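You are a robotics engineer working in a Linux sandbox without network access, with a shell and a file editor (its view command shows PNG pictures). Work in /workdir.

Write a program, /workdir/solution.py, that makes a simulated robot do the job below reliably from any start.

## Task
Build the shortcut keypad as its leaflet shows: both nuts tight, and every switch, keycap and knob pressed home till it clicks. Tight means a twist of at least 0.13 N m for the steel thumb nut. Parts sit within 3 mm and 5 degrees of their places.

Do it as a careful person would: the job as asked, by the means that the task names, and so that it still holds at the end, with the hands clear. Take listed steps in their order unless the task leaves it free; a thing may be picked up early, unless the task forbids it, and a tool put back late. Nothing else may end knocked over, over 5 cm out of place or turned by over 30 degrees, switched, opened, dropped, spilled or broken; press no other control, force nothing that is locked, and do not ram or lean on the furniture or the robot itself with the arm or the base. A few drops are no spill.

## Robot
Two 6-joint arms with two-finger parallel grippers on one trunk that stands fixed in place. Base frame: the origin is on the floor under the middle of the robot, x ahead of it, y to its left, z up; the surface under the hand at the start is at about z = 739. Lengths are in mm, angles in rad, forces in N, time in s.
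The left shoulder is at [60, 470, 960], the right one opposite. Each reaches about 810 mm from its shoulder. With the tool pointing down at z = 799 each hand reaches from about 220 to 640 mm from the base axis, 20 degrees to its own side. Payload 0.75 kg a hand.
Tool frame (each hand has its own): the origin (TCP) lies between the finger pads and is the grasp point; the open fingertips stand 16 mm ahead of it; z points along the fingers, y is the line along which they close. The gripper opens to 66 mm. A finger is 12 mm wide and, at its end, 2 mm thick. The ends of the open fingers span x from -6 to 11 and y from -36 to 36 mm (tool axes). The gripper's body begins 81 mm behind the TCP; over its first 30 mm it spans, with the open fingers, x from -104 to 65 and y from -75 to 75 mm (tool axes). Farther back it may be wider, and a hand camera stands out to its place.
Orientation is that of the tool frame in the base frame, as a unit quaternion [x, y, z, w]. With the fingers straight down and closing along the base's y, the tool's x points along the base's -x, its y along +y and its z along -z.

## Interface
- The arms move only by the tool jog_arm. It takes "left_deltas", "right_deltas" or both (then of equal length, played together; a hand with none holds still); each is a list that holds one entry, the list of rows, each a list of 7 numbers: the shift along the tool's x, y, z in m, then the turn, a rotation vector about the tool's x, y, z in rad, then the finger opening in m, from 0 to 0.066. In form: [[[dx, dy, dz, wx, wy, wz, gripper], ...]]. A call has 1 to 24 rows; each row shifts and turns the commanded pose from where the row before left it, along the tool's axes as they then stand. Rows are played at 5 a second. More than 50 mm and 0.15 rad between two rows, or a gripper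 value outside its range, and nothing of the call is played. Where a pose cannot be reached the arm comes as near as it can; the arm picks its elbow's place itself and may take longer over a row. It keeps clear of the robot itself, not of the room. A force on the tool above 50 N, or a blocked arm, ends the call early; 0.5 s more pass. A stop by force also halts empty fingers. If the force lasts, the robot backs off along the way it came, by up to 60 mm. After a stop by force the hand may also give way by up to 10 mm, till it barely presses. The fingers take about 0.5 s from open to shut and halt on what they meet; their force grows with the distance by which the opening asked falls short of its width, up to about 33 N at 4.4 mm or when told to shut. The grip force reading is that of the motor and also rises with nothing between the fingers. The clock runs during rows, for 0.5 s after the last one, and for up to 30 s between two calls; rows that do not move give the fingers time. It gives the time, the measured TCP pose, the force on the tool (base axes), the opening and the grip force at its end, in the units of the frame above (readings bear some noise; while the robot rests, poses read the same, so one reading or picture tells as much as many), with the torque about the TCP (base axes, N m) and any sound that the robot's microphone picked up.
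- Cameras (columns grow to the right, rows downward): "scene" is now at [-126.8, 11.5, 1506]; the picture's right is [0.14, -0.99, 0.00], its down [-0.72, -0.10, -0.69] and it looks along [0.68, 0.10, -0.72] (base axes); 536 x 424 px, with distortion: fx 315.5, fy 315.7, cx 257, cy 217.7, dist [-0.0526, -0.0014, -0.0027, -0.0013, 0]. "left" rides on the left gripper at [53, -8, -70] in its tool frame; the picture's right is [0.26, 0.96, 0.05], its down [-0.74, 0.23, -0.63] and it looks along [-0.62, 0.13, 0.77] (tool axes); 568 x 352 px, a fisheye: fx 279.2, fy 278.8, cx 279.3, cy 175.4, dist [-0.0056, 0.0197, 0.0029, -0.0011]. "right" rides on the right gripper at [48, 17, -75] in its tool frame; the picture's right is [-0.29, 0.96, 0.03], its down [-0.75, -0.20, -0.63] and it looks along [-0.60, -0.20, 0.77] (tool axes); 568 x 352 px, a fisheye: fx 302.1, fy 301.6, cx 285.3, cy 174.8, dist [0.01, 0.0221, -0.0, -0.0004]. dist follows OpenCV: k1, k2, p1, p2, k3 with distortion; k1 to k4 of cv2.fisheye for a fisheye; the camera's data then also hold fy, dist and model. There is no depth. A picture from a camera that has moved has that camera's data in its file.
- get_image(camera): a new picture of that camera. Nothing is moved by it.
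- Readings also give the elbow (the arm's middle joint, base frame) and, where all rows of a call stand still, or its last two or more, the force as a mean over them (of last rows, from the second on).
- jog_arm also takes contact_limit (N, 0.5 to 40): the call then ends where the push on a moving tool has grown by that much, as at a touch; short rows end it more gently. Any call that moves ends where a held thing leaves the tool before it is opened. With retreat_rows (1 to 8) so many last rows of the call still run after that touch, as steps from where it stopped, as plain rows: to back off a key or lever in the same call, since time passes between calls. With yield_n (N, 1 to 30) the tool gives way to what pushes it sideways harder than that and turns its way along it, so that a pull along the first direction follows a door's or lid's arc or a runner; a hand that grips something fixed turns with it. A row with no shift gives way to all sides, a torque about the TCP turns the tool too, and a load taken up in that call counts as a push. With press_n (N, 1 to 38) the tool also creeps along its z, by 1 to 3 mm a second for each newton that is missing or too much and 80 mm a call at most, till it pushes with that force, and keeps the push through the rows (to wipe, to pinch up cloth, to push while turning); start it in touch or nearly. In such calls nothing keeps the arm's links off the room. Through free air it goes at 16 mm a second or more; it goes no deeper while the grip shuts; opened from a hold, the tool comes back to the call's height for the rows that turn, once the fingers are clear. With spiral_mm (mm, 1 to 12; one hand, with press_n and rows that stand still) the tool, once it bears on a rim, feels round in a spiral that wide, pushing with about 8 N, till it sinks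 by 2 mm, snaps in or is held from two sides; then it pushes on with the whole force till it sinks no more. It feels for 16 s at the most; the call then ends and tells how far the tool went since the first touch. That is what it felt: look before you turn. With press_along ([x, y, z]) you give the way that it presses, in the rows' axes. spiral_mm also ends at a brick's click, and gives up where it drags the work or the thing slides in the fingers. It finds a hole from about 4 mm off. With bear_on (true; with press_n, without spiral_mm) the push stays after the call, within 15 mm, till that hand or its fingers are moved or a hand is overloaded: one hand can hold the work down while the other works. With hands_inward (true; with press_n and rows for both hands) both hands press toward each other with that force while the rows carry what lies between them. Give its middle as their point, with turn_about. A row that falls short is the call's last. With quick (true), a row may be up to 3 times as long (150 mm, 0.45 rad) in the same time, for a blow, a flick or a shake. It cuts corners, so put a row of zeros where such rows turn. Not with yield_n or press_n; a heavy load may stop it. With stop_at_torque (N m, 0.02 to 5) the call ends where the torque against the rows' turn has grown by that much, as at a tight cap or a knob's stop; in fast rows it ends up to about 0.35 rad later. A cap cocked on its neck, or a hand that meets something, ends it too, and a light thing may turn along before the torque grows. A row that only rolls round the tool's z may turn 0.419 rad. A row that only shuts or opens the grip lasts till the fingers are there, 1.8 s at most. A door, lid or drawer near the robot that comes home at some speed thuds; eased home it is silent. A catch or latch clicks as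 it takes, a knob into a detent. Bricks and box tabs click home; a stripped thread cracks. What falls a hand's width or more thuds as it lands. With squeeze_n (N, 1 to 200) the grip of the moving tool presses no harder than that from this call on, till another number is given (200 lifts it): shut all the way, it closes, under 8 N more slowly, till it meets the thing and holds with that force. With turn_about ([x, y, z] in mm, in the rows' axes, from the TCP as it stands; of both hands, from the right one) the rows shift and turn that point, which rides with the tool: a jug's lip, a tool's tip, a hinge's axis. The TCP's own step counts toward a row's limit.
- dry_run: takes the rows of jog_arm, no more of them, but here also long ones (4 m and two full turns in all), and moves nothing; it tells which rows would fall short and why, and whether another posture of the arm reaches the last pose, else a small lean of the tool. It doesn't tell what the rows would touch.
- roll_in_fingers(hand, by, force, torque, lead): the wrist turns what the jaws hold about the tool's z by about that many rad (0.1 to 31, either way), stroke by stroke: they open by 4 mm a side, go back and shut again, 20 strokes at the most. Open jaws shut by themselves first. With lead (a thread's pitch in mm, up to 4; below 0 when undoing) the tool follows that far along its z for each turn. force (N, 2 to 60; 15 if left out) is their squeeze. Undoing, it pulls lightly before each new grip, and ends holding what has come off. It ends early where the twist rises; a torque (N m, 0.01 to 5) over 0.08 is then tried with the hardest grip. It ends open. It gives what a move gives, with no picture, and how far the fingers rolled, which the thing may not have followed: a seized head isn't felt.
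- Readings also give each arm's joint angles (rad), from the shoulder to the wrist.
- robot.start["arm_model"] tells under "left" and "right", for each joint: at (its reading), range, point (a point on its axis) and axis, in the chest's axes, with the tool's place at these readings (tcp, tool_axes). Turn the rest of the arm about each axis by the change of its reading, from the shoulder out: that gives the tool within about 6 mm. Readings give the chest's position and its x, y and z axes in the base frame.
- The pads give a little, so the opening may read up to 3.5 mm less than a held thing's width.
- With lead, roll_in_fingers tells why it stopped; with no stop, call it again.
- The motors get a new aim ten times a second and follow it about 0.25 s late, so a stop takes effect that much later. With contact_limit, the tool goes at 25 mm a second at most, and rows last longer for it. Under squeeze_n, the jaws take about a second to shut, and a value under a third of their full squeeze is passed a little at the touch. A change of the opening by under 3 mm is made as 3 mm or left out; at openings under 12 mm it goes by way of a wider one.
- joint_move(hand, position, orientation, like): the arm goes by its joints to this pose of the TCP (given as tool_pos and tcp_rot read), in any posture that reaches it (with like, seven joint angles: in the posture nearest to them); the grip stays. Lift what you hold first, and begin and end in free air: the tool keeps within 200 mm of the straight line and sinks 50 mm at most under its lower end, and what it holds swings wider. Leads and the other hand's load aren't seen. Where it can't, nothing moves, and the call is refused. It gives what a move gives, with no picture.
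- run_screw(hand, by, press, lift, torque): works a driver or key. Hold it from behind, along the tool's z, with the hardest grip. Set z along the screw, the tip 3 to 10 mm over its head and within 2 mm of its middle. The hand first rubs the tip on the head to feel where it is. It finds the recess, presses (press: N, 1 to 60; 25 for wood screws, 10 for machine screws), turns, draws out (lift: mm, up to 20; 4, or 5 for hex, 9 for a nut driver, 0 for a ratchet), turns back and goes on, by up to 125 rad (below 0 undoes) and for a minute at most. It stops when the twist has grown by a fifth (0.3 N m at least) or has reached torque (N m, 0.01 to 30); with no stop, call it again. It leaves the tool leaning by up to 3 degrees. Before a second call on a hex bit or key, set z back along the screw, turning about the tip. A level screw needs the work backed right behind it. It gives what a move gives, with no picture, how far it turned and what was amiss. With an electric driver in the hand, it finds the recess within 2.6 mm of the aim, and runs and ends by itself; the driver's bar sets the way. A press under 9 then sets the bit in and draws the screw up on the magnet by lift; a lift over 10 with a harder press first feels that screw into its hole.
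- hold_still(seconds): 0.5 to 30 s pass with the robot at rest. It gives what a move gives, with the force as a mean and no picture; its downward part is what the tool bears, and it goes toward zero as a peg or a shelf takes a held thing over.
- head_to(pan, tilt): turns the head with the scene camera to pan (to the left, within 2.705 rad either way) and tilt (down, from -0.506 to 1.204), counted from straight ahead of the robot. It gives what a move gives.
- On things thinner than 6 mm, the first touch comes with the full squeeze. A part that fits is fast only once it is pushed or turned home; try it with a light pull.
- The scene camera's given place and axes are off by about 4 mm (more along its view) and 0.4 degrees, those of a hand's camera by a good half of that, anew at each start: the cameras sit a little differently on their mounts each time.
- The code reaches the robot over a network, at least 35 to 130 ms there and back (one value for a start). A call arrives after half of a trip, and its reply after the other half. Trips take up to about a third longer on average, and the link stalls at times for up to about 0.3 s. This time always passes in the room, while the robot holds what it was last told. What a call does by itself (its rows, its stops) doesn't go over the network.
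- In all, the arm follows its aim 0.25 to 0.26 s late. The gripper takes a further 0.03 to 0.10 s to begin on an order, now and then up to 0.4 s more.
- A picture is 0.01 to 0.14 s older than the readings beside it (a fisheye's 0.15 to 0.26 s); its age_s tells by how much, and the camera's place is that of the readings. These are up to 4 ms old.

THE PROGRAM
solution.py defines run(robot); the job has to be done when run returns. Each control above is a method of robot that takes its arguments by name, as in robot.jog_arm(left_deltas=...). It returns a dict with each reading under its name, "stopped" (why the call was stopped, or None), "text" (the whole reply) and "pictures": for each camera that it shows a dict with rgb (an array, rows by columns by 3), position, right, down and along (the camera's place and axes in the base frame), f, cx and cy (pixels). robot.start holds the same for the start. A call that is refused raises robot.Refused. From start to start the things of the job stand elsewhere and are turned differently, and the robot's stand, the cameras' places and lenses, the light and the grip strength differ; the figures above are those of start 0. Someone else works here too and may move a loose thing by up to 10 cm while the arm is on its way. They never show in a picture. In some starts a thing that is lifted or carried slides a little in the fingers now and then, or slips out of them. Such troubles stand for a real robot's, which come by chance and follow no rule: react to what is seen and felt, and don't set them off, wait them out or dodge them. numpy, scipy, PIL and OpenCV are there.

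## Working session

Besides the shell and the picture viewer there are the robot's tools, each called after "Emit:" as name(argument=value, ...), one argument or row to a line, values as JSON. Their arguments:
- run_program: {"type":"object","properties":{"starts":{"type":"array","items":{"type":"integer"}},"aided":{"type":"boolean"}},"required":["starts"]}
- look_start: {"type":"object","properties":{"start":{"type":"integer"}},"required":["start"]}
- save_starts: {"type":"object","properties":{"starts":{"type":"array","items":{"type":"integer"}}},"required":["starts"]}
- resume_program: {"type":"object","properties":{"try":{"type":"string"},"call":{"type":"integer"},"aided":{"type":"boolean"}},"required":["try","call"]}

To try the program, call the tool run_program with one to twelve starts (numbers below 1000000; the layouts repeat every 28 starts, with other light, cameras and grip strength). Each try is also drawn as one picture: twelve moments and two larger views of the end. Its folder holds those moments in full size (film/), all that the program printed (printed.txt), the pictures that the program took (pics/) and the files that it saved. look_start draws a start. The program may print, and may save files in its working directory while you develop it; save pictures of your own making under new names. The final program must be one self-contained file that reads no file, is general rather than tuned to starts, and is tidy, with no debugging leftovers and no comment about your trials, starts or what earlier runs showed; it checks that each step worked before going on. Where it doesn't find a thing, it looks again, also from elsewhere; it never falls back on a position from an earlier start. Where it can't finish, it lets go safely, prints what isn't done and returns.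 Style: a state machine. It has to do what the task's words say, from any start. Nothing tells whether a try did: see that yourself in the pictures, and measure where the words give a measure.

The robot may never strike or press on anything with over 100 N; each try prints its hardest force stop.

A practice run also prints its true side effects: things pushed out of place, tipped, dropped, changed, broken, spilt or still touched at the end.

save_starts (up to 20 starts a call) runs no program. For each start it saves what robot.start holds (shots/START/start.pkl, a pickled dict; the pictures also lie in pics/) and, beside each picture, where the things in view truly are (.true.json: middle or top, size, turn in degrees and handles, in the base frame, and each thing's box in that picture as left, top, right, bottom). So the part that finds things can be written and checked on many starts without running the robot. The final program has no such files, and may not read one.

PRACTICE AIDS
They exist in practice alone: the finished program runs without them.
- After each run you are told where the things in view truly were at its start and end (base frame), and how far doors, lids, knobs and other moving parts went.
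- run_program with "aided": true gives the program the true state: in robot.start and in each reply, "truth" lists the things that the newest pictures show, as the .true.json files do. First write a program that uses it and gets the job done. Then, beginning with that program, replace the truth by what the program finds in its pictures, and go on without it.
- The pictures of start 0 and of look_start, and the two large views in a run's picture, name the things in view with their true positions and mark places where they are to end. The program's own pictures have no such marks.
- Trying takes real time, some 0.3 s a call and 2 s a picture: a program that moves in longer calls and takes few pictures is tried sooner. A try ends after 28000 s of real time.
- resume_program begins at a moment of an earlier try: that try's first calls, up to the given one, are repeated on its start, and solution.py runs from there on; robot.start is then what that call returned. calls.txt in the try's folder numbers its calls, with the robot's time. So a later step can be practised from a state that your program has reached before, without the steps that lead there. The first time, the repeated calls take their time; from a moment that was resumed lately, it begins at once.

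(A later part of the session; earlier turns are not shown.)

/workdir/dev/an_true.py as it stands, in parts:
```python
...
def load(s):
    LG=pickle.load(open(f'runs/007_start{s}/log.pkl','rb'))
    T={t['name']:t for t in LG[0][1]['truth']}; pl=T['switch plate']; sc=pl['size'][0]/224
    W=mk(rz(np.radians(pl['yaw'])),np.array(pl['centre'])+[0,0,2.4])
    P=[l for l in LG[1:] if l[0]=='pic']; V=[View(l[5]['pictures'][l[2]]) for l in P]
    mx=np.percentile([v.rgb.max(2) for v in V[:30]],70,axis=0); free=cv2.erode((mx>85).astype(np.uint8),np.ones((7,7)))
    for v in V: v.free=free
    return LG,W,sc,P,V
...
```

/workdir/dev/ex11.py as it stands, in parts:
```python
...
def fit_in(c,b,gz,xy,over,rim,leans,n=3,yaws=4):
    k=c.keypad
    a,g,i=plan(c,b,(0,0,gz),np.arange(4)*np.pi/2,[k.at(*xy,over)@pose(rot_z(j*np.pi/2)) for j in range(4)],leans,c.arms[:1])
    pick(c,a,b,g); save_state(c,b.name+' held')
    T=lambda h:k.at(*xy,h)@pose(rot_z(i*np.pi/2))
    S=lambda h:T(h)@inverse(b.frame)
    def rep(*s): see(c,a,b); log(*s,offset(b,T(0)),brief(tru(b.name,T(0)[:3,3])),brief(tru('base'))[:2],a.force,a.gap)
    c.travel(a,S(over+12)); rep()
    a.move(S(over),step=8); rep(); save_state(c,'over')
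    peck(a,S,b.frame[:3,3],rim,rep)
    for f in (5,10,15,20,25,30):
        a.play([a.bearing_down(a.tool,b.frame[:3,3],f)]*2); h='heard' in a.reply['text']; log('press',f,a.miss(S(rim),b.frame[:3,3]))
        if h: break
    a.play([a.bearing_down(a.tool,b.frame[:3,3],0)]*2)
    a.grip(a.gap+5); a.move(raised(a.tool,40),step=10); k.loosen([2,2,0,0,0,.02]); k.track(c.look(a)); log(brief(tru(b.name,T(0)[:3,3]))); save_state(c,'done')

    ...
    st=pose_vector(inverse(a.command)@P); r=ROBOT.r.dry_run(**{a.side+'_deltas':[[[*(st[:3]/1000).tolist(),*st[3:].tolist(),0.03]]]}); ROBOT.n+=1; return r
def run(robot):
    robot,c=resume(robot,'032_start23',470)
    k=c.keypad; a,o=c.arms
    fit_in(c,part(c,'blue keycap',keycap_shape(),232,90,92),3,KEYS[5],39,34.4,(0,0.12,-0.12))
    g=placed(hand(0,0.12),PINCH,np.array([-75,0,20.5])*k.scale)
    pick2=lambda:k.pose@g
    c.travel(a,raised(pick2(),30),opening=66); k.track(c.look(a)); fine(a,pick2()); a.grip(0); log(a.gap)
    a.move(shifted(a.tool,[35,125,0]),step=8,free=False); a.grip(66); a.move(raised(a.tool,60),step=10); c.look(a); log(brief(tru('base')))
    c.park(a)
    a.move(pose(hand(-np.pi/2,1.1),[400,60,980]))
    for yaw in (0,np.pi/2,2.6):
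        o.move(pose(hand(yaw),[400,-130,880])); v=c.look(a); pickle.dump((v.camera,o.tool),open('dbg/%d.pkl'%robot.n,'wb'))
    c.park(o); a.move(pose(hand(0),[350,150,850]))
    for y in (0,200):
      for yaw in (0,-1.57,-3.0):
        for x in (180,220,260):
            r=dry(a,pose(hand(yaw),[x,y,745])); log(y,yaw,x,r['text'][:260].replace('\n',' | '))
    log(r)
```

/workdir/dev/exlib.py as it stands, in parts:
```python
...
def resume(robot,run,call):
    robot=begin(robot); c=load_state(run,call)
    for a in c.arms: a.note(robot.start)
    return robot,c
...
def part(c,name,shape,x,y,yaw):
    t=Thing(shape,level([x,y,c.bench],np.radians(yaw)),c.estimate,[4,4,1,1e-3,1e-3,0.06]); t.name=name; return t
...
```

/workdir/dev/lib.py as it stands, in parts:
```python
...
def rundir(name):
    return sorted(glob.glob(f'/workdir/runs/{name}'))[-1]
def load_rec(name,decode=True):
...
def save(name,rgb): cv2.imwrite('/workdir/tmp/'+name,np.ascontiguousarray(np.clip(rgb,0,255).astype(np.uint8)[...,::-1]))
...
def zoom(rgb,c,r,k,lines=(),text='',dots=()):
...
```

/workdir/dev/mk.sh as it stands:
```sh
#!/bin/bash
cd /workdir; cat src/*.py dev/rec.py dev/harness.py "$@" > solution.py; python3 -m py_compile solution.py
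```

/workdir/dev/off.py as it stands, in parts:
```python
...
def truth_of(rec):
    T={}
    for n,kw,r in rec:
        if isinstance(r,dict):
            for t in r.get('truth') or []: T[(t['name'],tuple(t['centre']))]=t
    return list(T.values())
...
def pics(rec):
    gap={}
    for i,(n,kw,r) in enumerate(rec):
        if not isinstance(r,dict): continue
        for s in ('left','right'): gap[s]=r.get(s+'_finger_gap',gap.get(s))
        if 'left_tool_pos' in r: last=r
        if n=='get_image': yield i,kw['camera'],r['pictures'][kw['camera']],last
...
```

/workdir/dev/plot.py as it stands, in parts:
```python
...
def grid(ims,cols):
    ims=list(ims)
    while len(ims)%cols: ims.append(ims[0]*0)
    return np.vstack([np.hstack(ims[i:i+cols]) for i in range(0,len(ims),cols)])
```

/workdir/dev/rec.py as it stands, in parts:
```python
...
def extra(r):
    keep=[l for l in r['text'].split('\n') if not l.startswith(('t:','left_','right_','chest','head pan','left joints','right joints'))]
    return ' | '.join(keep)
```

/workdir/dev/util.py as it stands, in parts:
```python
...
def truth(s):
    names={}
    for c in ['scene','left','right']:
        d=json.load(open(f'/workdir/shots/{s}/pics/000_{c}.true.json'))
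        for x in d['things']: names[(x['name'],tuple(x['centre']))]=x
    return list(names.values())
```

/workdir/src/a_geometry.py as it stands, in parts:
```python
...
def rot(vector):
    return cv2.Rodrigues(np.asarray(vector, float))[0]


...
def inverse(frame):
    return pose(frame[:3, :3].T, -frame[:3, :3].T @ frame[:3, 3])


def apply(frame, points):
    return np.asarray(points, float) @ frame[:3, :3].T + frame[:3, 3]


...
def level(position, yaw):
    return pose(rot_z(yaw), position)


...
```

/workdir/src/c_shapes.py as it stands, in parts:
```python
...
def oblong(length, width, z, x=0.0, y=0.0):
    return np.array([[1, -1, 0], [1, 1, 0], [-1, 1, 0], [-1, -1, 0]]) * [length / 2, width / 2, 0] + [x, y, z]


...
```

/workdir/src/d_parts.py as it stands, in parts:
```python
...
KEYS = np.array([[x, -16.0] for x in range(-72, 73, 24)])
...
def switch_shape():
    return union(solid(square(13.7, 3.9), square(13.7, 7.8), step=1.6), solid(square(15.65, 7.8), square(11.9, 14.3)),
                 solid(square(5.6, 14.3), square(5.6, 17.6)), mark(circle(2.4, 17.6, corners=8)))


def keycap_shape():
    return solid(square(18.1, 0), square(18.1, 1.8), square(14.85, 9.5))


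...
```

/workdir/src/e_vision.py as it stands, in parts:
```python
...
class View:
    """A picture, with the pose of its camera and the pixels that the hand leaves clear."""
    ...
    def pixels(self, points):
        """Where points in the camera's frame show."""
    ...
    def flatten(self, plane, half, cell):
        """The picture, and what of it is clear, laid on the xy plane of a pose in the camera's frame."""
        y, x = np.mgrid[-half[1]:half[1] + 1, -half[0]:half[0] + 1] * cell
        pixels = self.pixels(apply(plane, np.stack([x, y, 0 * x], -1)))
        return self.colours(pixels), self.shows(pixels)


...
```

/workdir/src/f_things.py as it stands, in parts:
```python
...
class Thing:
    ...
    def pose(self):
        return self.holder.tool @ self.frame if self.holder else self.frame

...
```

```bash
cd /workdir && cat runs/033_*/out.txt | grep -v "   fit " | cut -c1-330; tail -5 runs/033_*/printed.txt; ls runs/033*/dbg
```

```text
470 t0 plan [(np.float64(0.1542970551742095), 'left', np.float64(0.0), 0, 0), (np.float64(0.1542970551742095), 'left', np.float64(1.5707963267948966), 0, 3)]
476 t719    >> left hand out of reach, approached as far as the arm can: row 2 (row 2: the arm would meet the robot's body; short by 8.0 mm and 0.0 rad)
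477 t720    >> left hand out of reach, approached as far as the arm can: row 1 (row 1: the arm would meet the robot's body; short by 7.0 mm and 0.017 rad)
478 t720    >> left hand out of reach, approached as far as the arm can: row 1 (row 1: the arm would meet the robot's body; short by 6.0 mm and 0.0 rad)
479 t721    >> left hand out of reach, approached as far as the arm can: row 1 (row 1: the arm would meet the robot's body; short by 6.0 mm and 0.0 rad)
480 t722    >> left hand out of reach, approached as far as the arm can: row 1 (row 1: the arm would meet the robot's body; short by 6.0 mm and 0.0 rad)
481 t723    >> left hand out of reach, approached as far as the arm can: row 1 (row 1: the arm would meet the robot's body; short by 6.0 mm and 0.0 rad)
482 t723    >> left hand out of reach, approached as far as the arm can: row 1 (row 1: the arm would meet the robot's body; short by 6.0 mm and 0.0 rad)
482 t723   fine [ -1.79   0.83 -15.28  -0.  ] -> [ -1.79   0.83 -15.28  -0.  ] 6 False
483 t723 miss [ -1.68   0.78 -15.1   -0.  ]
484 t724 gap 0.0
486 t726 ([232.0, 90.0, 730.0], 92.0, 0, [725.0, 734.0]) [-1.12 -1.1  15.11 -0.04  0.33 -0.06]
486 t726 STATE blue keycap held
489 t734 [-5.74 -6.03 52.66  0.51 -1.03 -0.21] ([232.0, 90.0, 730.0], 92.0, 0, [725.0, 734.0]) ([428.0, 35.0, 740.0], -94.0) [ 3.6 -6.2  3.5] 0.0
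491 t736 [-1.06  1.55 44.71  0.23  0.04  1.01] ([232.0, 90.0, 730.0], 92.0, 0, [725.0, 734.0]) ([428.0, 35.0, 740.0], -94.0) [-12.7  17.    0.5] 0.0
491 t736 STATE over
492 t738   peck 0 [-0.17 -2.54  2.44 -0.  ] [0. 0. 0.] [ 5.8 -6.4  1.6]
493 t740   peck 1 [ 2.66 -2.17  9.55  0.  ] [-0.1  -1.53  0.  ] [-7.1 10.8 -0.4]
494 t743   peck 2 [ 0.28 -2.68 13.53 -0.01] [ 1.49 -2.83  0.  ] [  9.1 -10.8  -0.4]
495 t743 pecked [-4.54 -1.83 19.32 -0.73 -0.36  0.24] ([232.0, 90.0, 730.0], 92.0, 0, [725.0, 734.0]) ([428.0, 35.0, 740.0], -94.0) [  9.1 -10.8  -0.4] 0.0
496 t744 press 5 [ 2.78 -6.87 16.78 -0.  ]
497 t745 press 10 [ 3.17 -9.17 19.88 -0.  ]
498 t746 press 15 [ 2.82 -9.68 20.2  -0.01]
499 t747 press 20 [  3.09 -10.1   20.23  -0.  ]
500 t748 press 25 [  2.7  -10.72  20.17  -0.01]
501 t749 press 30 [  1.62 -11.05  20.62  -0.01]
505 t753 ([232.0, 90.0, 730.0], 92.0, 0, [725.0, 734.0])
505 t753 STATE done
510 t760   fine [-1.13  0.59 -3.14  0.  ] -> [-0.04 -0.5  -0.04 -0.  ] 2 True
511 t761 55.1
515 t768 ([466.0, 155.0, 740.0], -96.0, 0, [725.0, 754.0])
528 t804 0 0 180 left hand would fall short: row 1 (row 1: the arm would meet the robot's body; short by 47.0 mm and 0.017 rad; no clear posture reaches the last pose from here)
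529 t804 0 0 220 left hand would fall short: row 1 (row 1: the arm would meet the robot's body; short by 30.0 mm and 0.017 rad; no clear posture reaches the last pose from here; it does with the tool turned by [0.0, 0.262, 0.0] rad about the base axes)
530 t804 0 0 260 every row is in reach
531 t804 0 -1.57 180 left hand would fall short: row 1 (row 1: the arm would meet the robot's body; short by 88.0 mm and 0.593 rad; no clear posture reaches the last pose from here)
532 t804 0 -1.57 220 left hand would fall short: row 1 (row 1: the arm would meet the robot's body; short by 37.0 mm and 0.279 rad; no clear posture reaches the last pose from here; it does with the tool turned by [0.0, 0.524, 0.0] rad about the base axes)
533 t804 0 -1.57 260 every row is in reach
534 t804 0 -3.0 180 left hand would fall short: row 1 (row 1: the arm would meet the robot's body; short by 84.0 mm and 1.03 rad; no clear posture reaches the last pose from here)
535 t804 0 -3.0 220 every row is in reach
536 t804 0 -3.0 260 every row is in reach
537 t804 200 0 180 left hand would fall short: row 1 (row 1: the arm would meet the robot's body; short by 41.0 mm and 0.017 rad; no clear posture reaches the last pose from here)
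538 t804 200 0 220 left hand would fall short: row 1 (row 1: the arm would meet the robot's body; short by 25.0 mm and 0.017 rad; no clear posture reaches the last pose from here; it does with the tool turned by [0.0, 0.262, 0.0] rad about the base axes)
539 t804 200 0 260 every row is in reach
540 t804 200 -1.57 180 left hand would fall short: row 1 (row 1: the arm would meet the robot's body; short by 78.0 mm and 0.593 rad; no clear posture reaches the last pose from here)
541 t804 200 -1.57 220 left hand would fall short: row 1 (row 1: the arm would meet the robot's body; short by 33.0 mm and 0.279 rad; no clear posture reaches the last pose from here; it does with the tool turned by [0.0, 0.524, 0.0] rad about the base axes)
542 t804 200 -1.57 260 every row is in reach
543 t804 200 -3.0 180 left hand would fall short: row 1 (row 1: the arm would meet the robot's body; short by 76.0 mm and 1.047 rad; no clear posture reaches the last pose from here)
544 t804 200 -3.0 220 every row is in reach
545 t804 200 -3.0 260 every row is in reach
545 t804 {'stopped': None, 'text': 'every row is in reach', 'every row is in reach': '', 'truth': [{'name': 'keypad base', 'centre': [466.0, 155.0, 740.0], 'size': [226.0, 65.0, 29.0], 'yaw': -96.0, 'tilt': 0, 'foot_top_z': [725.0, 754.0]}, {'name': 'keypad circuit board', 'centre': [465.0, 155.0, 753.0], 'size': [215.0, 56.0, 2
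520.pkl
522.pkl
524.pkl
```

```bash
cd /workdir && cat > tmp/h.py <<'EOF'
exec(open('dev/off.py').read())
rec=load_rec('033_*'); ims=[]
for n,kw,r in rec:
    if n=='get_image' and r['n'] in (520,522,524):
        cam,tool=pickle.load(open(rundir('033_*')+'/dbg/%d.pkl'%r['n'],'rb')); v=View(r['pictures']['left'])
        P=lambda p:v.pixels(apply(inverse(cam)@tool,p))
        L=[(P(np.linspace(a,b,9)),(0,255,0)) for z in (-81,) for a,b in zip(oblong(169,150,z,-19.5),np.roll(oblong(169,150,z,-19.5),1,0))]+[(P(np.linspace([0,0,16],[0,0,-200],9)),(255,0,0))]
        ims.append(zoom(255*(v.lens['rgb']/255)**0.6,(284,176),(284,176),1.3,lines=L))
save('m.png',grid(ims,2))
EOF
python3 tmp/h.py; ls runs/033*/film
```

```text
00_534s.png
01_563s.png
02_563s.png
03_593s.png
04_628s.png
05_663s.png
06_663s.png
07_698s.png
08_736s.png
09_775s.png
10_775s.png
11_805s.png
```

View /workdir/tmp/m.png

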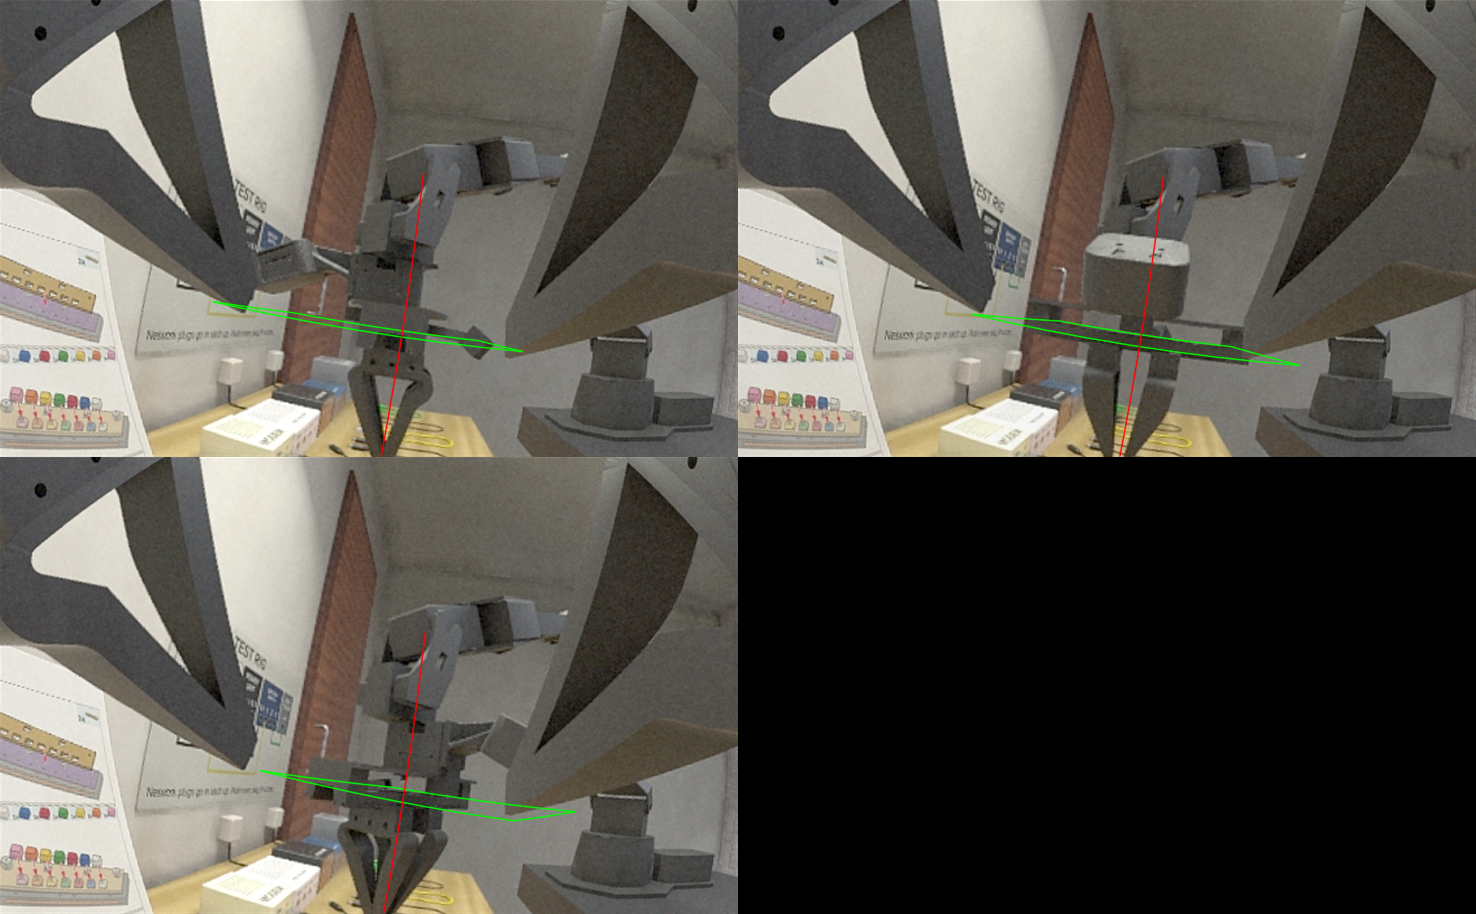

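```bash
cd /workdir
python3 - <<'EOF'
s=open('dev/ex11.py').read()
s=s[:s.index('def run(')].replace("c.arms[:1]","c.arms")
s+='''
def run(robot):
    robot,c=resume(robot,'032_start23',470)
    k=c.keypad; a,o=c.arms
    fit_in(c,part(c,'green keycap',keycap_shape(),552,-283,-28),3,KEYS[3],39,34.4,(0.24,))
    fit_in(c,part(c,'pink key switch',switch_shape(),520,59,24),10,KEYS[2],25,21.5,(0.24,))
'''
open('dev/ex11.py','w').write(s)
EOF
dev/mk.sh dev/exlib.py dev/ex11.py
```

```text
(no output)
```

Emit:
resume_program(
  try="032_start23",
  call=470,
  aided=true,
)

```text
start 23: the program ran to its end; ended at 797 s after 61 calls; force stops 1, the hardest at 52 N; side effects: none; picture: runs/034_start23/film.png
truly, at the start (base frame, mm): keypad base middle [439.0, 34.0, 740.0], turned -96.0 degrees; keypad circuit board middle [286.0, 196.0, 745.0], turned -91.0 degrees; switch plate middle [274.0, -90.0, 738.0], turned 86.0 degrees; steel thumb nut middle [465.0, -176.0, 730.0], turned 103.0 degrees; steel thumb nut middle [337.0, 6.0, 730.0], turned -118.0 degrees; orange key switch middle [344.0, 145.0, 734.0], turned -85.0 degrees; yellow key switch middle [565.0, 349.0, 734.0], turned -6.0 degrees; green key switch middle [507.0, -1.0, 734.0], turned 175.0 degrees; red key switch middle [518.0, 255.0, 734.0], turned -116.0 degrees; blue key switch middle [467.0, 182.0, 734.0], turned -90.0 degrees; white key switch middle [530.0, 328.0, 734.0], turned -31.0 degrees; pink keycap middle [394.0, -108.0, 730.0], turned 105.0 degrees; orange keycap middle [597.0, -216.0, 730.0], turned -142.0 degrees; yellow keycap middle [352.0, -275.0, 730.0], turned 172.0 degrees; green keycap middle [552.0, -283.0, 730.0], turned -28.0 degrees; red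 keycap middle [373.0, 38.0, 730.0], turned -64.0 degrees
truly, at the end (base frame, mm): keypad base middle [430.0, 36.0, 740.0], turned -94.0 degrees; keypad circuit board middle [430.0, 35.0, 753.0], turned -94.0 degrees; switch plate middle [430.0, 35.0, 747.0], turned -94.0 degrees; steel thumb nut middle [465.0, -176.0, 730.0], turned 103.0 degrees; steel thumb nut middle [447.0, 131.0, 754.0], turned -51.0 degrees; pink key switch middle [416.0, 60.0, 753.0], turned -4.0 degrees; orange key switch middle [417.0, 82.0, 751.0], turned 176.0 degrees; green key switch middle [414.0, 36.0, 751.0], turned 176.0 degrees; red key switch middle [413.0, 13.0, 752.0], turned -94.0 degrees; blue key switch middle [411.0, -10.0, 751.0], turned -93.0 degrees; pink keycap middle [394.0, -108.0, 730.0], turned 105.0 degrees; orange keycap middle [597.0, -216.0, 730.0], turned -142.0 degrees; yellow keycap middle [352.0, -275.0, 730.0], turned 172.0 degrees; green keycap middle [547.0, -298.0, 730.0], turned -10.0 degrees; red keycap middle [417.0, 82.0, 761.0], turned -4.0 degrees; blue keycap middle [232.0, 90.0, 730.0], turned 92.0 degrees
```

```bash
cd /workdir && cat runs/034_*/out.txt | grep -v "   fit " | cut -c1-200; tail -5 runs/034_*/printed.txt; cat > tmp/h.py <<'EOF'
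exec(open('dev/off.py').read())
import util
names={}
for s in range(28):
    for t in util.truth(s):
        if not any(w in t['name'] for w in ('key switch','keycap','knob','nut','keypad base','circuit','switch plate')): names.setdefault(t['name'],[]).append((s,t))
for r in sorted(glob.glob('runs/*/rec.pkl')):
    for t in truth_of(load_rec(r.split('/')[1],False)):
        if not any(w in t['name'] for w in ('key switch','keycap','knob','nut','keypad base','circuit','switch plate')): names.setdefault(t['name'],[]).append((int(r.split('/')[1].split('start')[1]),t))
for n,l in names.items():
    d={s:t for s,t in l}
    print(n,len(d))
    for s,t in list(d.items())[:(8 if 'leaflet' in n else 2)]: print('   ',s,t['centre'],t.get('size'),t.get('yaw'),t.get('tilt'),t.get('foot_top_z'))
EOF
python3 tmp/h.py
```

```text
470 t0 plan [(np.float64(0.34523693006317907), 'right', np.float64(0.0), 0.24, 2), (np.float64(0.34523693006317907), 'right', np.float64(1.5707963267948966), 0.24, 1)]
475 t722    >> stops so far: 1, the hardest at 52 N | stopped in row 5 (right hand): the force on the tool passed its limit at 52 N (the readings are from after the stop); the commanded pose is now th
477 t724    >> stops so far: 1, the hardest at 52 N
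478 t725    >> stops so far: 1, the hardest at 52 N
479 t726    >> stops so far: 1, the hardest at 52 N
480 t727    >> stops so far: 1, the hardest at 52 N
481 t728    >> stops so far: 1, the hardest at 52 N
482 t729    >> stops so far: 1, the hardest at 52 N
483 t730    >> stops so far: 1, the hardest at 52 N
483 t730   fine [ -4.15 -13.27 -17.97  -0.01] -> [-2.61 -5.02 -9.14 -0.02] 6 False
484 t730 miss [-2.76 -4.98 -9.35 -0.02]
485 t736    >> stops so far: 1, the hardest at 52 N
485 t736 gap 12.8
486 t738    >> stops so far: 1, the hardest at 52 N
487 t738 ([547.0, -298.0, 730.0], -10.0, 0, [725.0, 734.0]) [ 2.53  0.74  9.92 -6.48 -9.04 -0.34]
487 t738 STATE green keycap held
488 t743    >> stops so far: 1, the hardest at 52 N
489 t744    >> stops so far: 1, the hardest at 52 N
490 t744 [-11.11  -3.04  23.37   2.65   1.79  -2.06] ([547.0, -298.0, 730.0], -10.0, 0, [725.0, 734.0]) ([428.0, 35.0, 740.0], -94.0) [-3.1 -4.4  2.8] 0.0
491 t746    >> stops so far: 1, the hardest at 52 N
492 t746 [-6.55 -6.04 24.63  1.55  0.62 -1.86] ([547.0, -298.0, 730.0], -10.0, 0, [725.0, 734.0]) ([428.0, 35.0, 740.0], -94.0) [ 7.4  9.1 -2.9] 0.0
492 t746 STATE over
493 t748    >> stops so far: 1, the hardest at 52 N
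493 t748   peck 0 [-1.41  5.5  10.65  0.02] [0. 0. 0.] [-1.7 -3.2  8.2]
494 t750    >> stops so far: 1, the hardest at 52 N
494 t750   peck 1 [-1.12  1.61  9.41  0.01] [-0.85  3.3   0.  ] [-10.1 -13.6  10. ]
495 t753    >> stops so far: 1, the hardest at 52 N
495 t753   peck 2 [-0.26  0.82  9.11  0.01] [-1.52  4.26  0.  ] [-2.5 -4.4  9.9]
496 t753 pecked [-1.62  5.14 24.76 10.24 -2.49  0.8 ] ([547.0, -298.0, 730.0], -10.0, 0, [725.0, 734.0]) ([429.0, 36.0, 740.0], -94.0) [-2.5 -4.4  9.9] 0.0
497 t754    >> heard: snap | stops so far: 1, the hardest at 52 N
497 t754 press 5 [ 5.41  2.05  9.33 -0.01]
498 t755    >> stops so far: 1, the hardest at 52 N
499 t756    >> stops so far: 1, the hardest at 52 N
500 t758    >> stops so far: 1, the hardest at 52 N
501 t758 ([547.0, -298.0, 730.0], -10.0, 0, [725.0, 734.0])
501 t758 STATE done
501 t758 plan [(np.float64(0.256614367634903), 'left', np.float64(4.71238898038469), 0.24, 1), (np.float64(0.25748865275100163), 'left', np.float64(4.71238898038469), 0.24, 2)]
502 t763    >> stops so far: 1, the hardest at 52 N
503 t767    >> stops so far: 1, the hardest at 52 N
505 t769    >> stops so far: 1, the hardest at 52 N
507 t771    >> stops so far: 1, the hardest at 52 N
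508 t772    >> stops so far: 1, the hardest at 52 N
509 t773    >> stops so far: 1, the hardest at 52 N
509 t773   fine [-0.45  1.91 -1.69  0.01] -> [-0.07  0.21 -0.23  0.  ] 2 True
510 t773 miss [-0.37  0.34 -0.97  0.  ]
511 t774    >> stops so far: 1, the hardest at 52 N
511 t774 gap 12.4
512 t776    >> stops so far: 1, the hardest at 52 N
513 t776 ([522.0, 57.0, 770.0], 24.0, 0, [762.0, 779.0]) [-0.06 -0.8   1.26 -0.7  -0.31 -0.3 ]
513 t776 STATE pink key switch held
514 t778    >> stops so far: 1, the hardest at 52 N
515 t778 [-0.3  -1.56 36.87  0.53 -0.3   0.01] ([415.0, 57.0, 771.0], -4.0, 1, [762.0, 780.0]) ([430.0, 36.0, 740.0], -94.0) [-0.5  1.1  2.9] 12.4
516 t780    >> stops so far: 1, the hardest at 52 N
517 t780 [ 0.21 -0.73 24.55 -1.9  -0.3  -0.32] ([416.0, 57.0, 758.0], -4.0, 5, [748.0, 767.0]) ([430.0, 36.0, 740.0], -94.0) [-0.1 -0.9  3.1] 12.2
517 t780 STATE over
518 t782    >> stops so far: 1, the hardest at 52 N
518 t782   peck 0 [-0.07  0.85 -1.16  0.01] [0. 0. 0.] [-0.8  2.5  7.3]
519 t784    >> stops so far: 1, the hardest at 52 N
519 t784   peck 1 [-0.06 -0.73 -0.02  0.01] [-0.04  0.51  0.  ] [ 2.8 -1.6 10.3]
520 t787    >> stops so far: 1, the hardest at 52 N
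520 t787   peck 2 [-0.26  0.03  0.27 -0.  ] [-0.08  0.08  0.  ] [ 2.5  0.3 10.5]
521 t787 pecked [ 0.06 -0.64 20.72 -1.81 -0.02  0.05] ([416.0, 58.0, 754.0], -4.0, 12, [744.0, 764.0]) ([430.0, 35.0, 740.0], -94.0) [ 2.5  0.3 10.5] 12.2
522 t788    >> stops so far: 1, the hardest at 52 N
522 t788 press 5 [ 0.11  0.15  0.35 -0.  ]
523 t789    >> stops so far: 1, the hardest at 52 N
523 t789 press 10 [0.31 0.26 0.59 0.  ]
524 t790    >> stops so far: 1, the hardest at 52 N
524 t790 press 15 [0.21 0.16 0.69 0.  ]
525 t791    >> stops so far: 1, the hardest at 52 N
525 t791 press 20 [0.33 0.26 0.91 0.  ]
526 t792    >> stops so far: 1, the hardest at 52 N
526 t792 press 25 [ 0.85 -0.3   1.21  0.01]
527 t793    >> stops so far: 1, the hardest at 52 N
527 t793 press 30 [ 0.96 -0.29  1.51  0.01]
528 t794    >> stops so far: 1, the hardest at 52 N
529 t795    >> stops so far: 1, the hardest at 52 N
530 t797    >> stops so far: 1, the hardest at 52 N
531 t797 ([416.0, 60.0, 753.0], -4.0, 16, [742.0, 763.0])
531 t797 STATE done
power lead 1
    23 [429.0, -429.0, 727.0] None None None None
switch rack 1
    23 [405.0, 287.0, 728.0] [107.0, 110.0, 6.0] -99.0 0 [725.0, 731.0]
board rest 1
    23 [284.0, 193.0, 730.0] [139.0, 50.0, 10.0] -89.0 0 [725.0, 735.0]
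keypad leaflet 1
    23 [657.0, 78.0, 866.0] [446.0, 204.0, 281.0] -92.0 0 [725.0, 1006.0]
blue network plug 1
    23 [423.0, -363.0, 731.0] [14.0, 12.0, 45.0] -106.0 90 [725.0, 737.0]
green shorts 1
    23 [335.0, 558.0, 756.0] None None None None
blue network lead 1
    23 [360.0, -324.0, 728.0] None None None None
```

```bash
cd /workdir && sed -i "s/'left joints','right joints'))/'left joints','right joints','stops so far'))/" dev/rec.py; grep -E "^5(0[1-9]|1|2[01])" runs/034*/out.txt | grep " fit"; python3 dev/show.py '034_*' 2 1.3 474 515 517 521
```

```text
501 t758    fit base s0.72 v0.42 m0.7 [-0.12 -0.02  0.27 -0.    0.02  0.33]
504 t767    fit pink key switch s0.63 v0.84 m2.9 [-3.98 11.66 -0.02  0.01  0.01 -0.02]
506 t769    fit pink key switch s0.75 v1.00 m0.7 [ 0.19  0.1   0.29 -0.02 -0.01  0.23]
510 t773    fit pink key switch s0.72 v1.00 m1.4 [-0.01 -0.08 -0.63  0.01  0.03  0.04]
513 t776    fit pink key switch s0.71 v0.67 m1.6 [ 0.96 -2.31  0.29  0.1  -0.15  0.24]
515 t778    fit pink key switch s0.59 v0.66 m0.7 [ 0.09  0.18 -0.11  0.72 -0.08 -0.02]
515 t778    fit base s0.53 v0.33 m0.8 [-0.17 -0.21  0.1   0.01 -0.09 -0.1 ]
517 t780    fit pink key switch s0.62 v0.69 m2.6 [-0.26  0.49 -0.57 -1.74 -0.17 -0.05]
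517 t780    fit base s0.44 v0.33 m0.9 [ 0.45 -0.26 -0.04  0.01 -0.01 -0.08]
521 t787    fit pink key switch s0.48 v0.69 m1.4 [ 0.05 -0.41  0.27  0.61  0.13 -0.08]
521 t787    fit base s0.43 v0.32 m0.9 [ 0.08  0.4   0.06  0.02 -0.07  0.02]
[474, 515, 517, 521]
```

View /workdir/tmp/m.png

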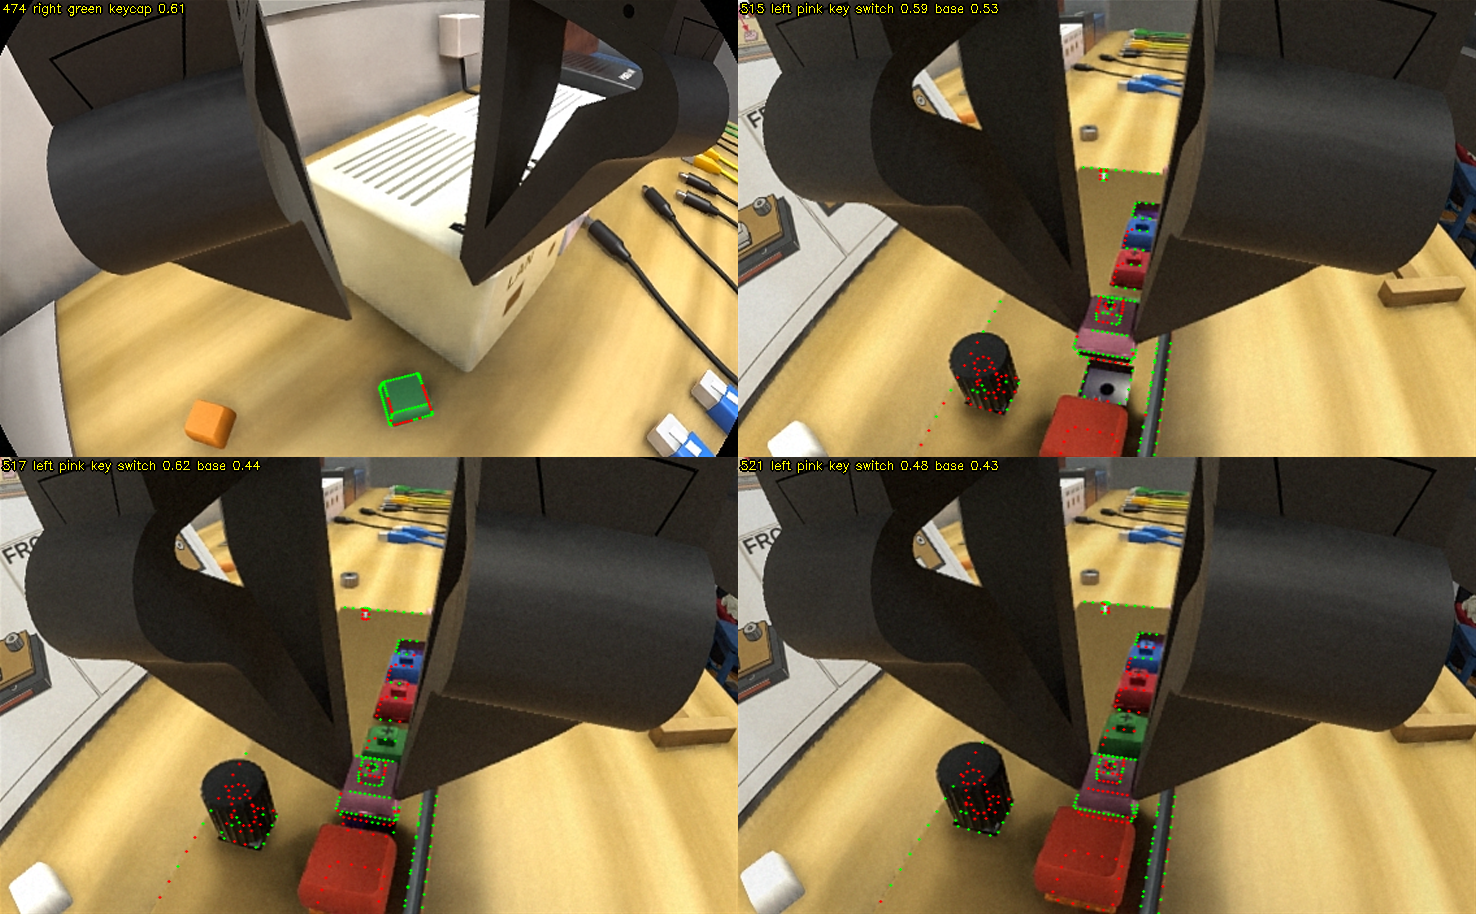

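```bash
cd /workdir
cat > tmp/h.py <<'EOF'
exec(open('dev/off.py').read())
ims=[]
for s in (0,3,12,24):
    rec=load_rec(f'013_start{s}')
    P=[(i,p,l) for i,c,p,l in pics(rec) if c=='scene']
    print(s,[(i,l['head pan, tilt'],np.round(p['position'])) for i,p,l in P])
    ims.append(cv2.resize(P[0][1]['rgb'],None,fx=1.45,fy=1.45,interpolation=cv2.INTER_CUBIC)[:480])
save('m.png',grid(ims,2))
EOF
python3 tmp/h.py; cat dev/ex6.py | head -40
```

```text
0 [(3, [0.141, 0.812], array([-127.,   12., 1506.])), (5, [-0.002, 0.901], array([-131.,   -0., 1499.]))]
3 [(3, [0.15, 0.96], array([-135.,   11., 1495.])), (5, [0.0, 0.901], array([-131.,    0., 1499.]))]
12 [(3, [-0.093, 0.915], array([-132.,   -7., 1498.])), (5, [-0.002, 0.899], array([-131.,   -0., 1499.]))]
24 [(3, [-0.307, 0.852], array([-132.,  -24., 1503.])), (5, [0.0, 0.899], array([-131.,   -0., 1499.]))]
class Cal:
    def joint_error(s,arm,q): return np.array([14.5, -15.9, 27.5, -13.2, -49.5, -36.4])*1e-3*(arm.side=='left')
def run(robot):
    robot=Rec(robot); out=open('out.txt','w')
    L=Arm(robot,'left',Cal()); R=Arm(robot,'right',Cal())
    def say(tag): print(robot.n,tag,'t',robot.t,L.tool[:3,3],'lag',((L.aim-L.joints)*1000).round(0),'F',L.force,L.reply['left_torque'],L.gap,extra(L.reply),file=out,flush=True)
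    R.move(pose(TOOL_DOWN,[300,-400,1000]))
    L.move(pose(TOOL_DOWN,[480,165,800]),rest=1); say('hover')
    for g in (66,0):
        L.grip(g,2); say('g'); robot.get_image(camera='left')
    P=pose(TOOL_DOWN,[480,165,755])
    L.move(raised(P,8),step=10); say('above')
    L.move(raised(P,-5),step=3); say('touch'); robot.get_image(camera='left')
    a0=L.aim
    for d in ([0,20,8,0,0,0],[0,45,18,0,0,0]):
        L.play([a0+np.array(d)*1e-3]*3); say(str(d))
    robot.get_image(camera='left')
    L.play([(L.aim+a0)/2,a0]); say('back')
    for lim in (3,8):
        L.move(raised(P,20),step=10); say('up')
        L.move(raised(P,12),step=10); say('above')
        L.move(raised(P,-25),step=2,contact_limit=lim); say('climit%d'%lim)
    L.move(raised(P,20),step=10); say('up')
    L.move(raised(P,3),step=10); say('above')
    L.play([L.aim]*10,press_n=15); say('press15')
    L.play([L.aim]*3); say('after')
    L.play([L.aim]*10,press_n=15,bear_on=True); say('press15 bear')
    L.play([L.aim]*3); say('after')
    L.move(raised(P,20),step=10); say('up')
    L.move(raised(P,60),step=10,opening=30); say('up')
    r=robot.joint_move(hand='left',position=L.read_pose[:3,3].tolist(),orientation=Rotation.from_matrix(L.read_pose[:3,:3]).as_quat().tolist()); L.command=L.read_pose; L.aim=L.joints; L.note(r); say('jm')
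    B=level([575,106,739],np.radians(-76)); stud=apply(B,np.array([-100,12,30])*0.958)
    S=pose(TOOL_DOWN,stud+[0,0,16-10])
    L.move(raised(S,30)); say('over stud'); L.move(S,step=5); say('stud %s'%S[:3,3]); robot.get_image(camera='left')
    L.grip(0); say('grip'); robot.get_image(camera='left')
    for d in ([0,0,8],[0,0,15],[-20,0,15],[-45,0,15],[-60,20,15],[-70,40,15],[-70,40,0]):
        L.move(shifted(S,d),step=4,rest=2); say(str(d)); r=robot.get_image(camera='left'); print(r['truth'][0],file=out)
    L.grip(30); L.move(raised(L.tool,60))
```

View /workdir/tmp/m.png

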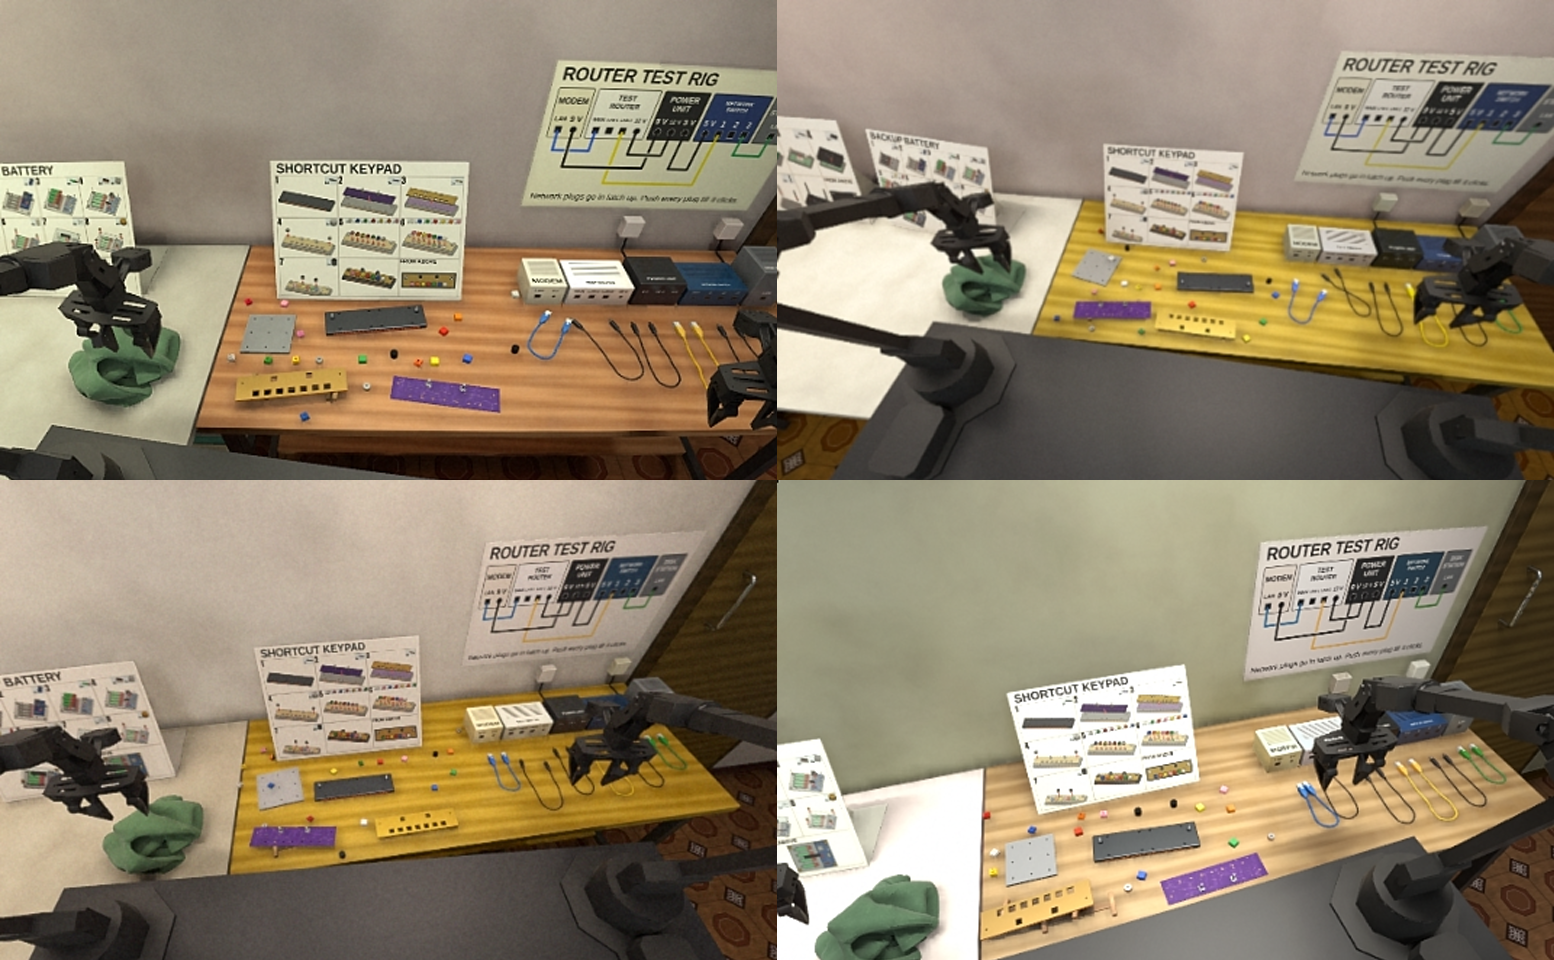

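```bash
cd /workdir && cat > tmp/h.py <<'EOF'
exec(open('dev/off.py').read())
import util
from scipy.optimize import least_squares
C={0:[(269,161),(469,162),(462,300),(277,299)],3:[(1104-777,144),(1245-777,153),(1232-777,251),(1103-777,243)],12:[(253,646-480),(420,636-480),(422,747-480),(267,760-480)],24:[(1006-777,692-480),(1186-777,665-480),(1199-777,782-480),(1035-777,811-480)]}
ims=[]
for s,c in C.items():
    rec=load_rec(f'013_start{s}'); p=[p for i,cam,p,l in pics(rec) if cam=='scene'][0]; v=View(p)
    b=[t for t in util.truth(s) if 'base' in t['name']][0]; z=b['foot_top_z'][0]
    F=lambda x:level([x[0],x[1],z],x[2])@pose(rot([x[3],0,0]))
    f=lambda x:(v.pixels(apply(inverse(v.camera)@F(x),[[-x[4]/2,x[5],0],[x[4]/2,x[5],0],[x[4]/2,0,0],[-x[4]/2,0,0]]))-((np.array(c)+.5)/1.45-.5)).ravel()
    r=least_squares(f,[600,0,-1.57,1.2,440,300]); print(s,r.x,abs(r.fun).max(),b['size'],b['centre'])
    best=None
    ims.append(v.flatten(inverse(v.camera)@F(r.x)@pose(position=[0,160,0]),(340,260),0.7)[0][::-1])
save('m.png',grid(ims,2))
EOF
python3 tmp/h.py
```

```text
0 [647.27 130.67  -1.43   1.04 443.83 315.06] 0.19559002447323337 [226.0, 65.0, 29.0] [575.0, 106.0, 753.0]
3 [604.77 125.36  -1.52   0.9  418.28 289.98] 0.587898760899435 [222.0, 64.0, 28.0] [469.0, -45.0, 740.0]
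12 [590.99  56.83  -1.57   0.85 473.82 323.56] 1.0366132254527542 [219.0, 63.0, 28.0] [455.0, 37.0, 742.0]
24 [551.13 -90.14  -1.63   1.04 400.83 280.07] 0.5384433646285771 [230.0, 66.0, 30.0] [392.0, -114.0, 744.0]
```

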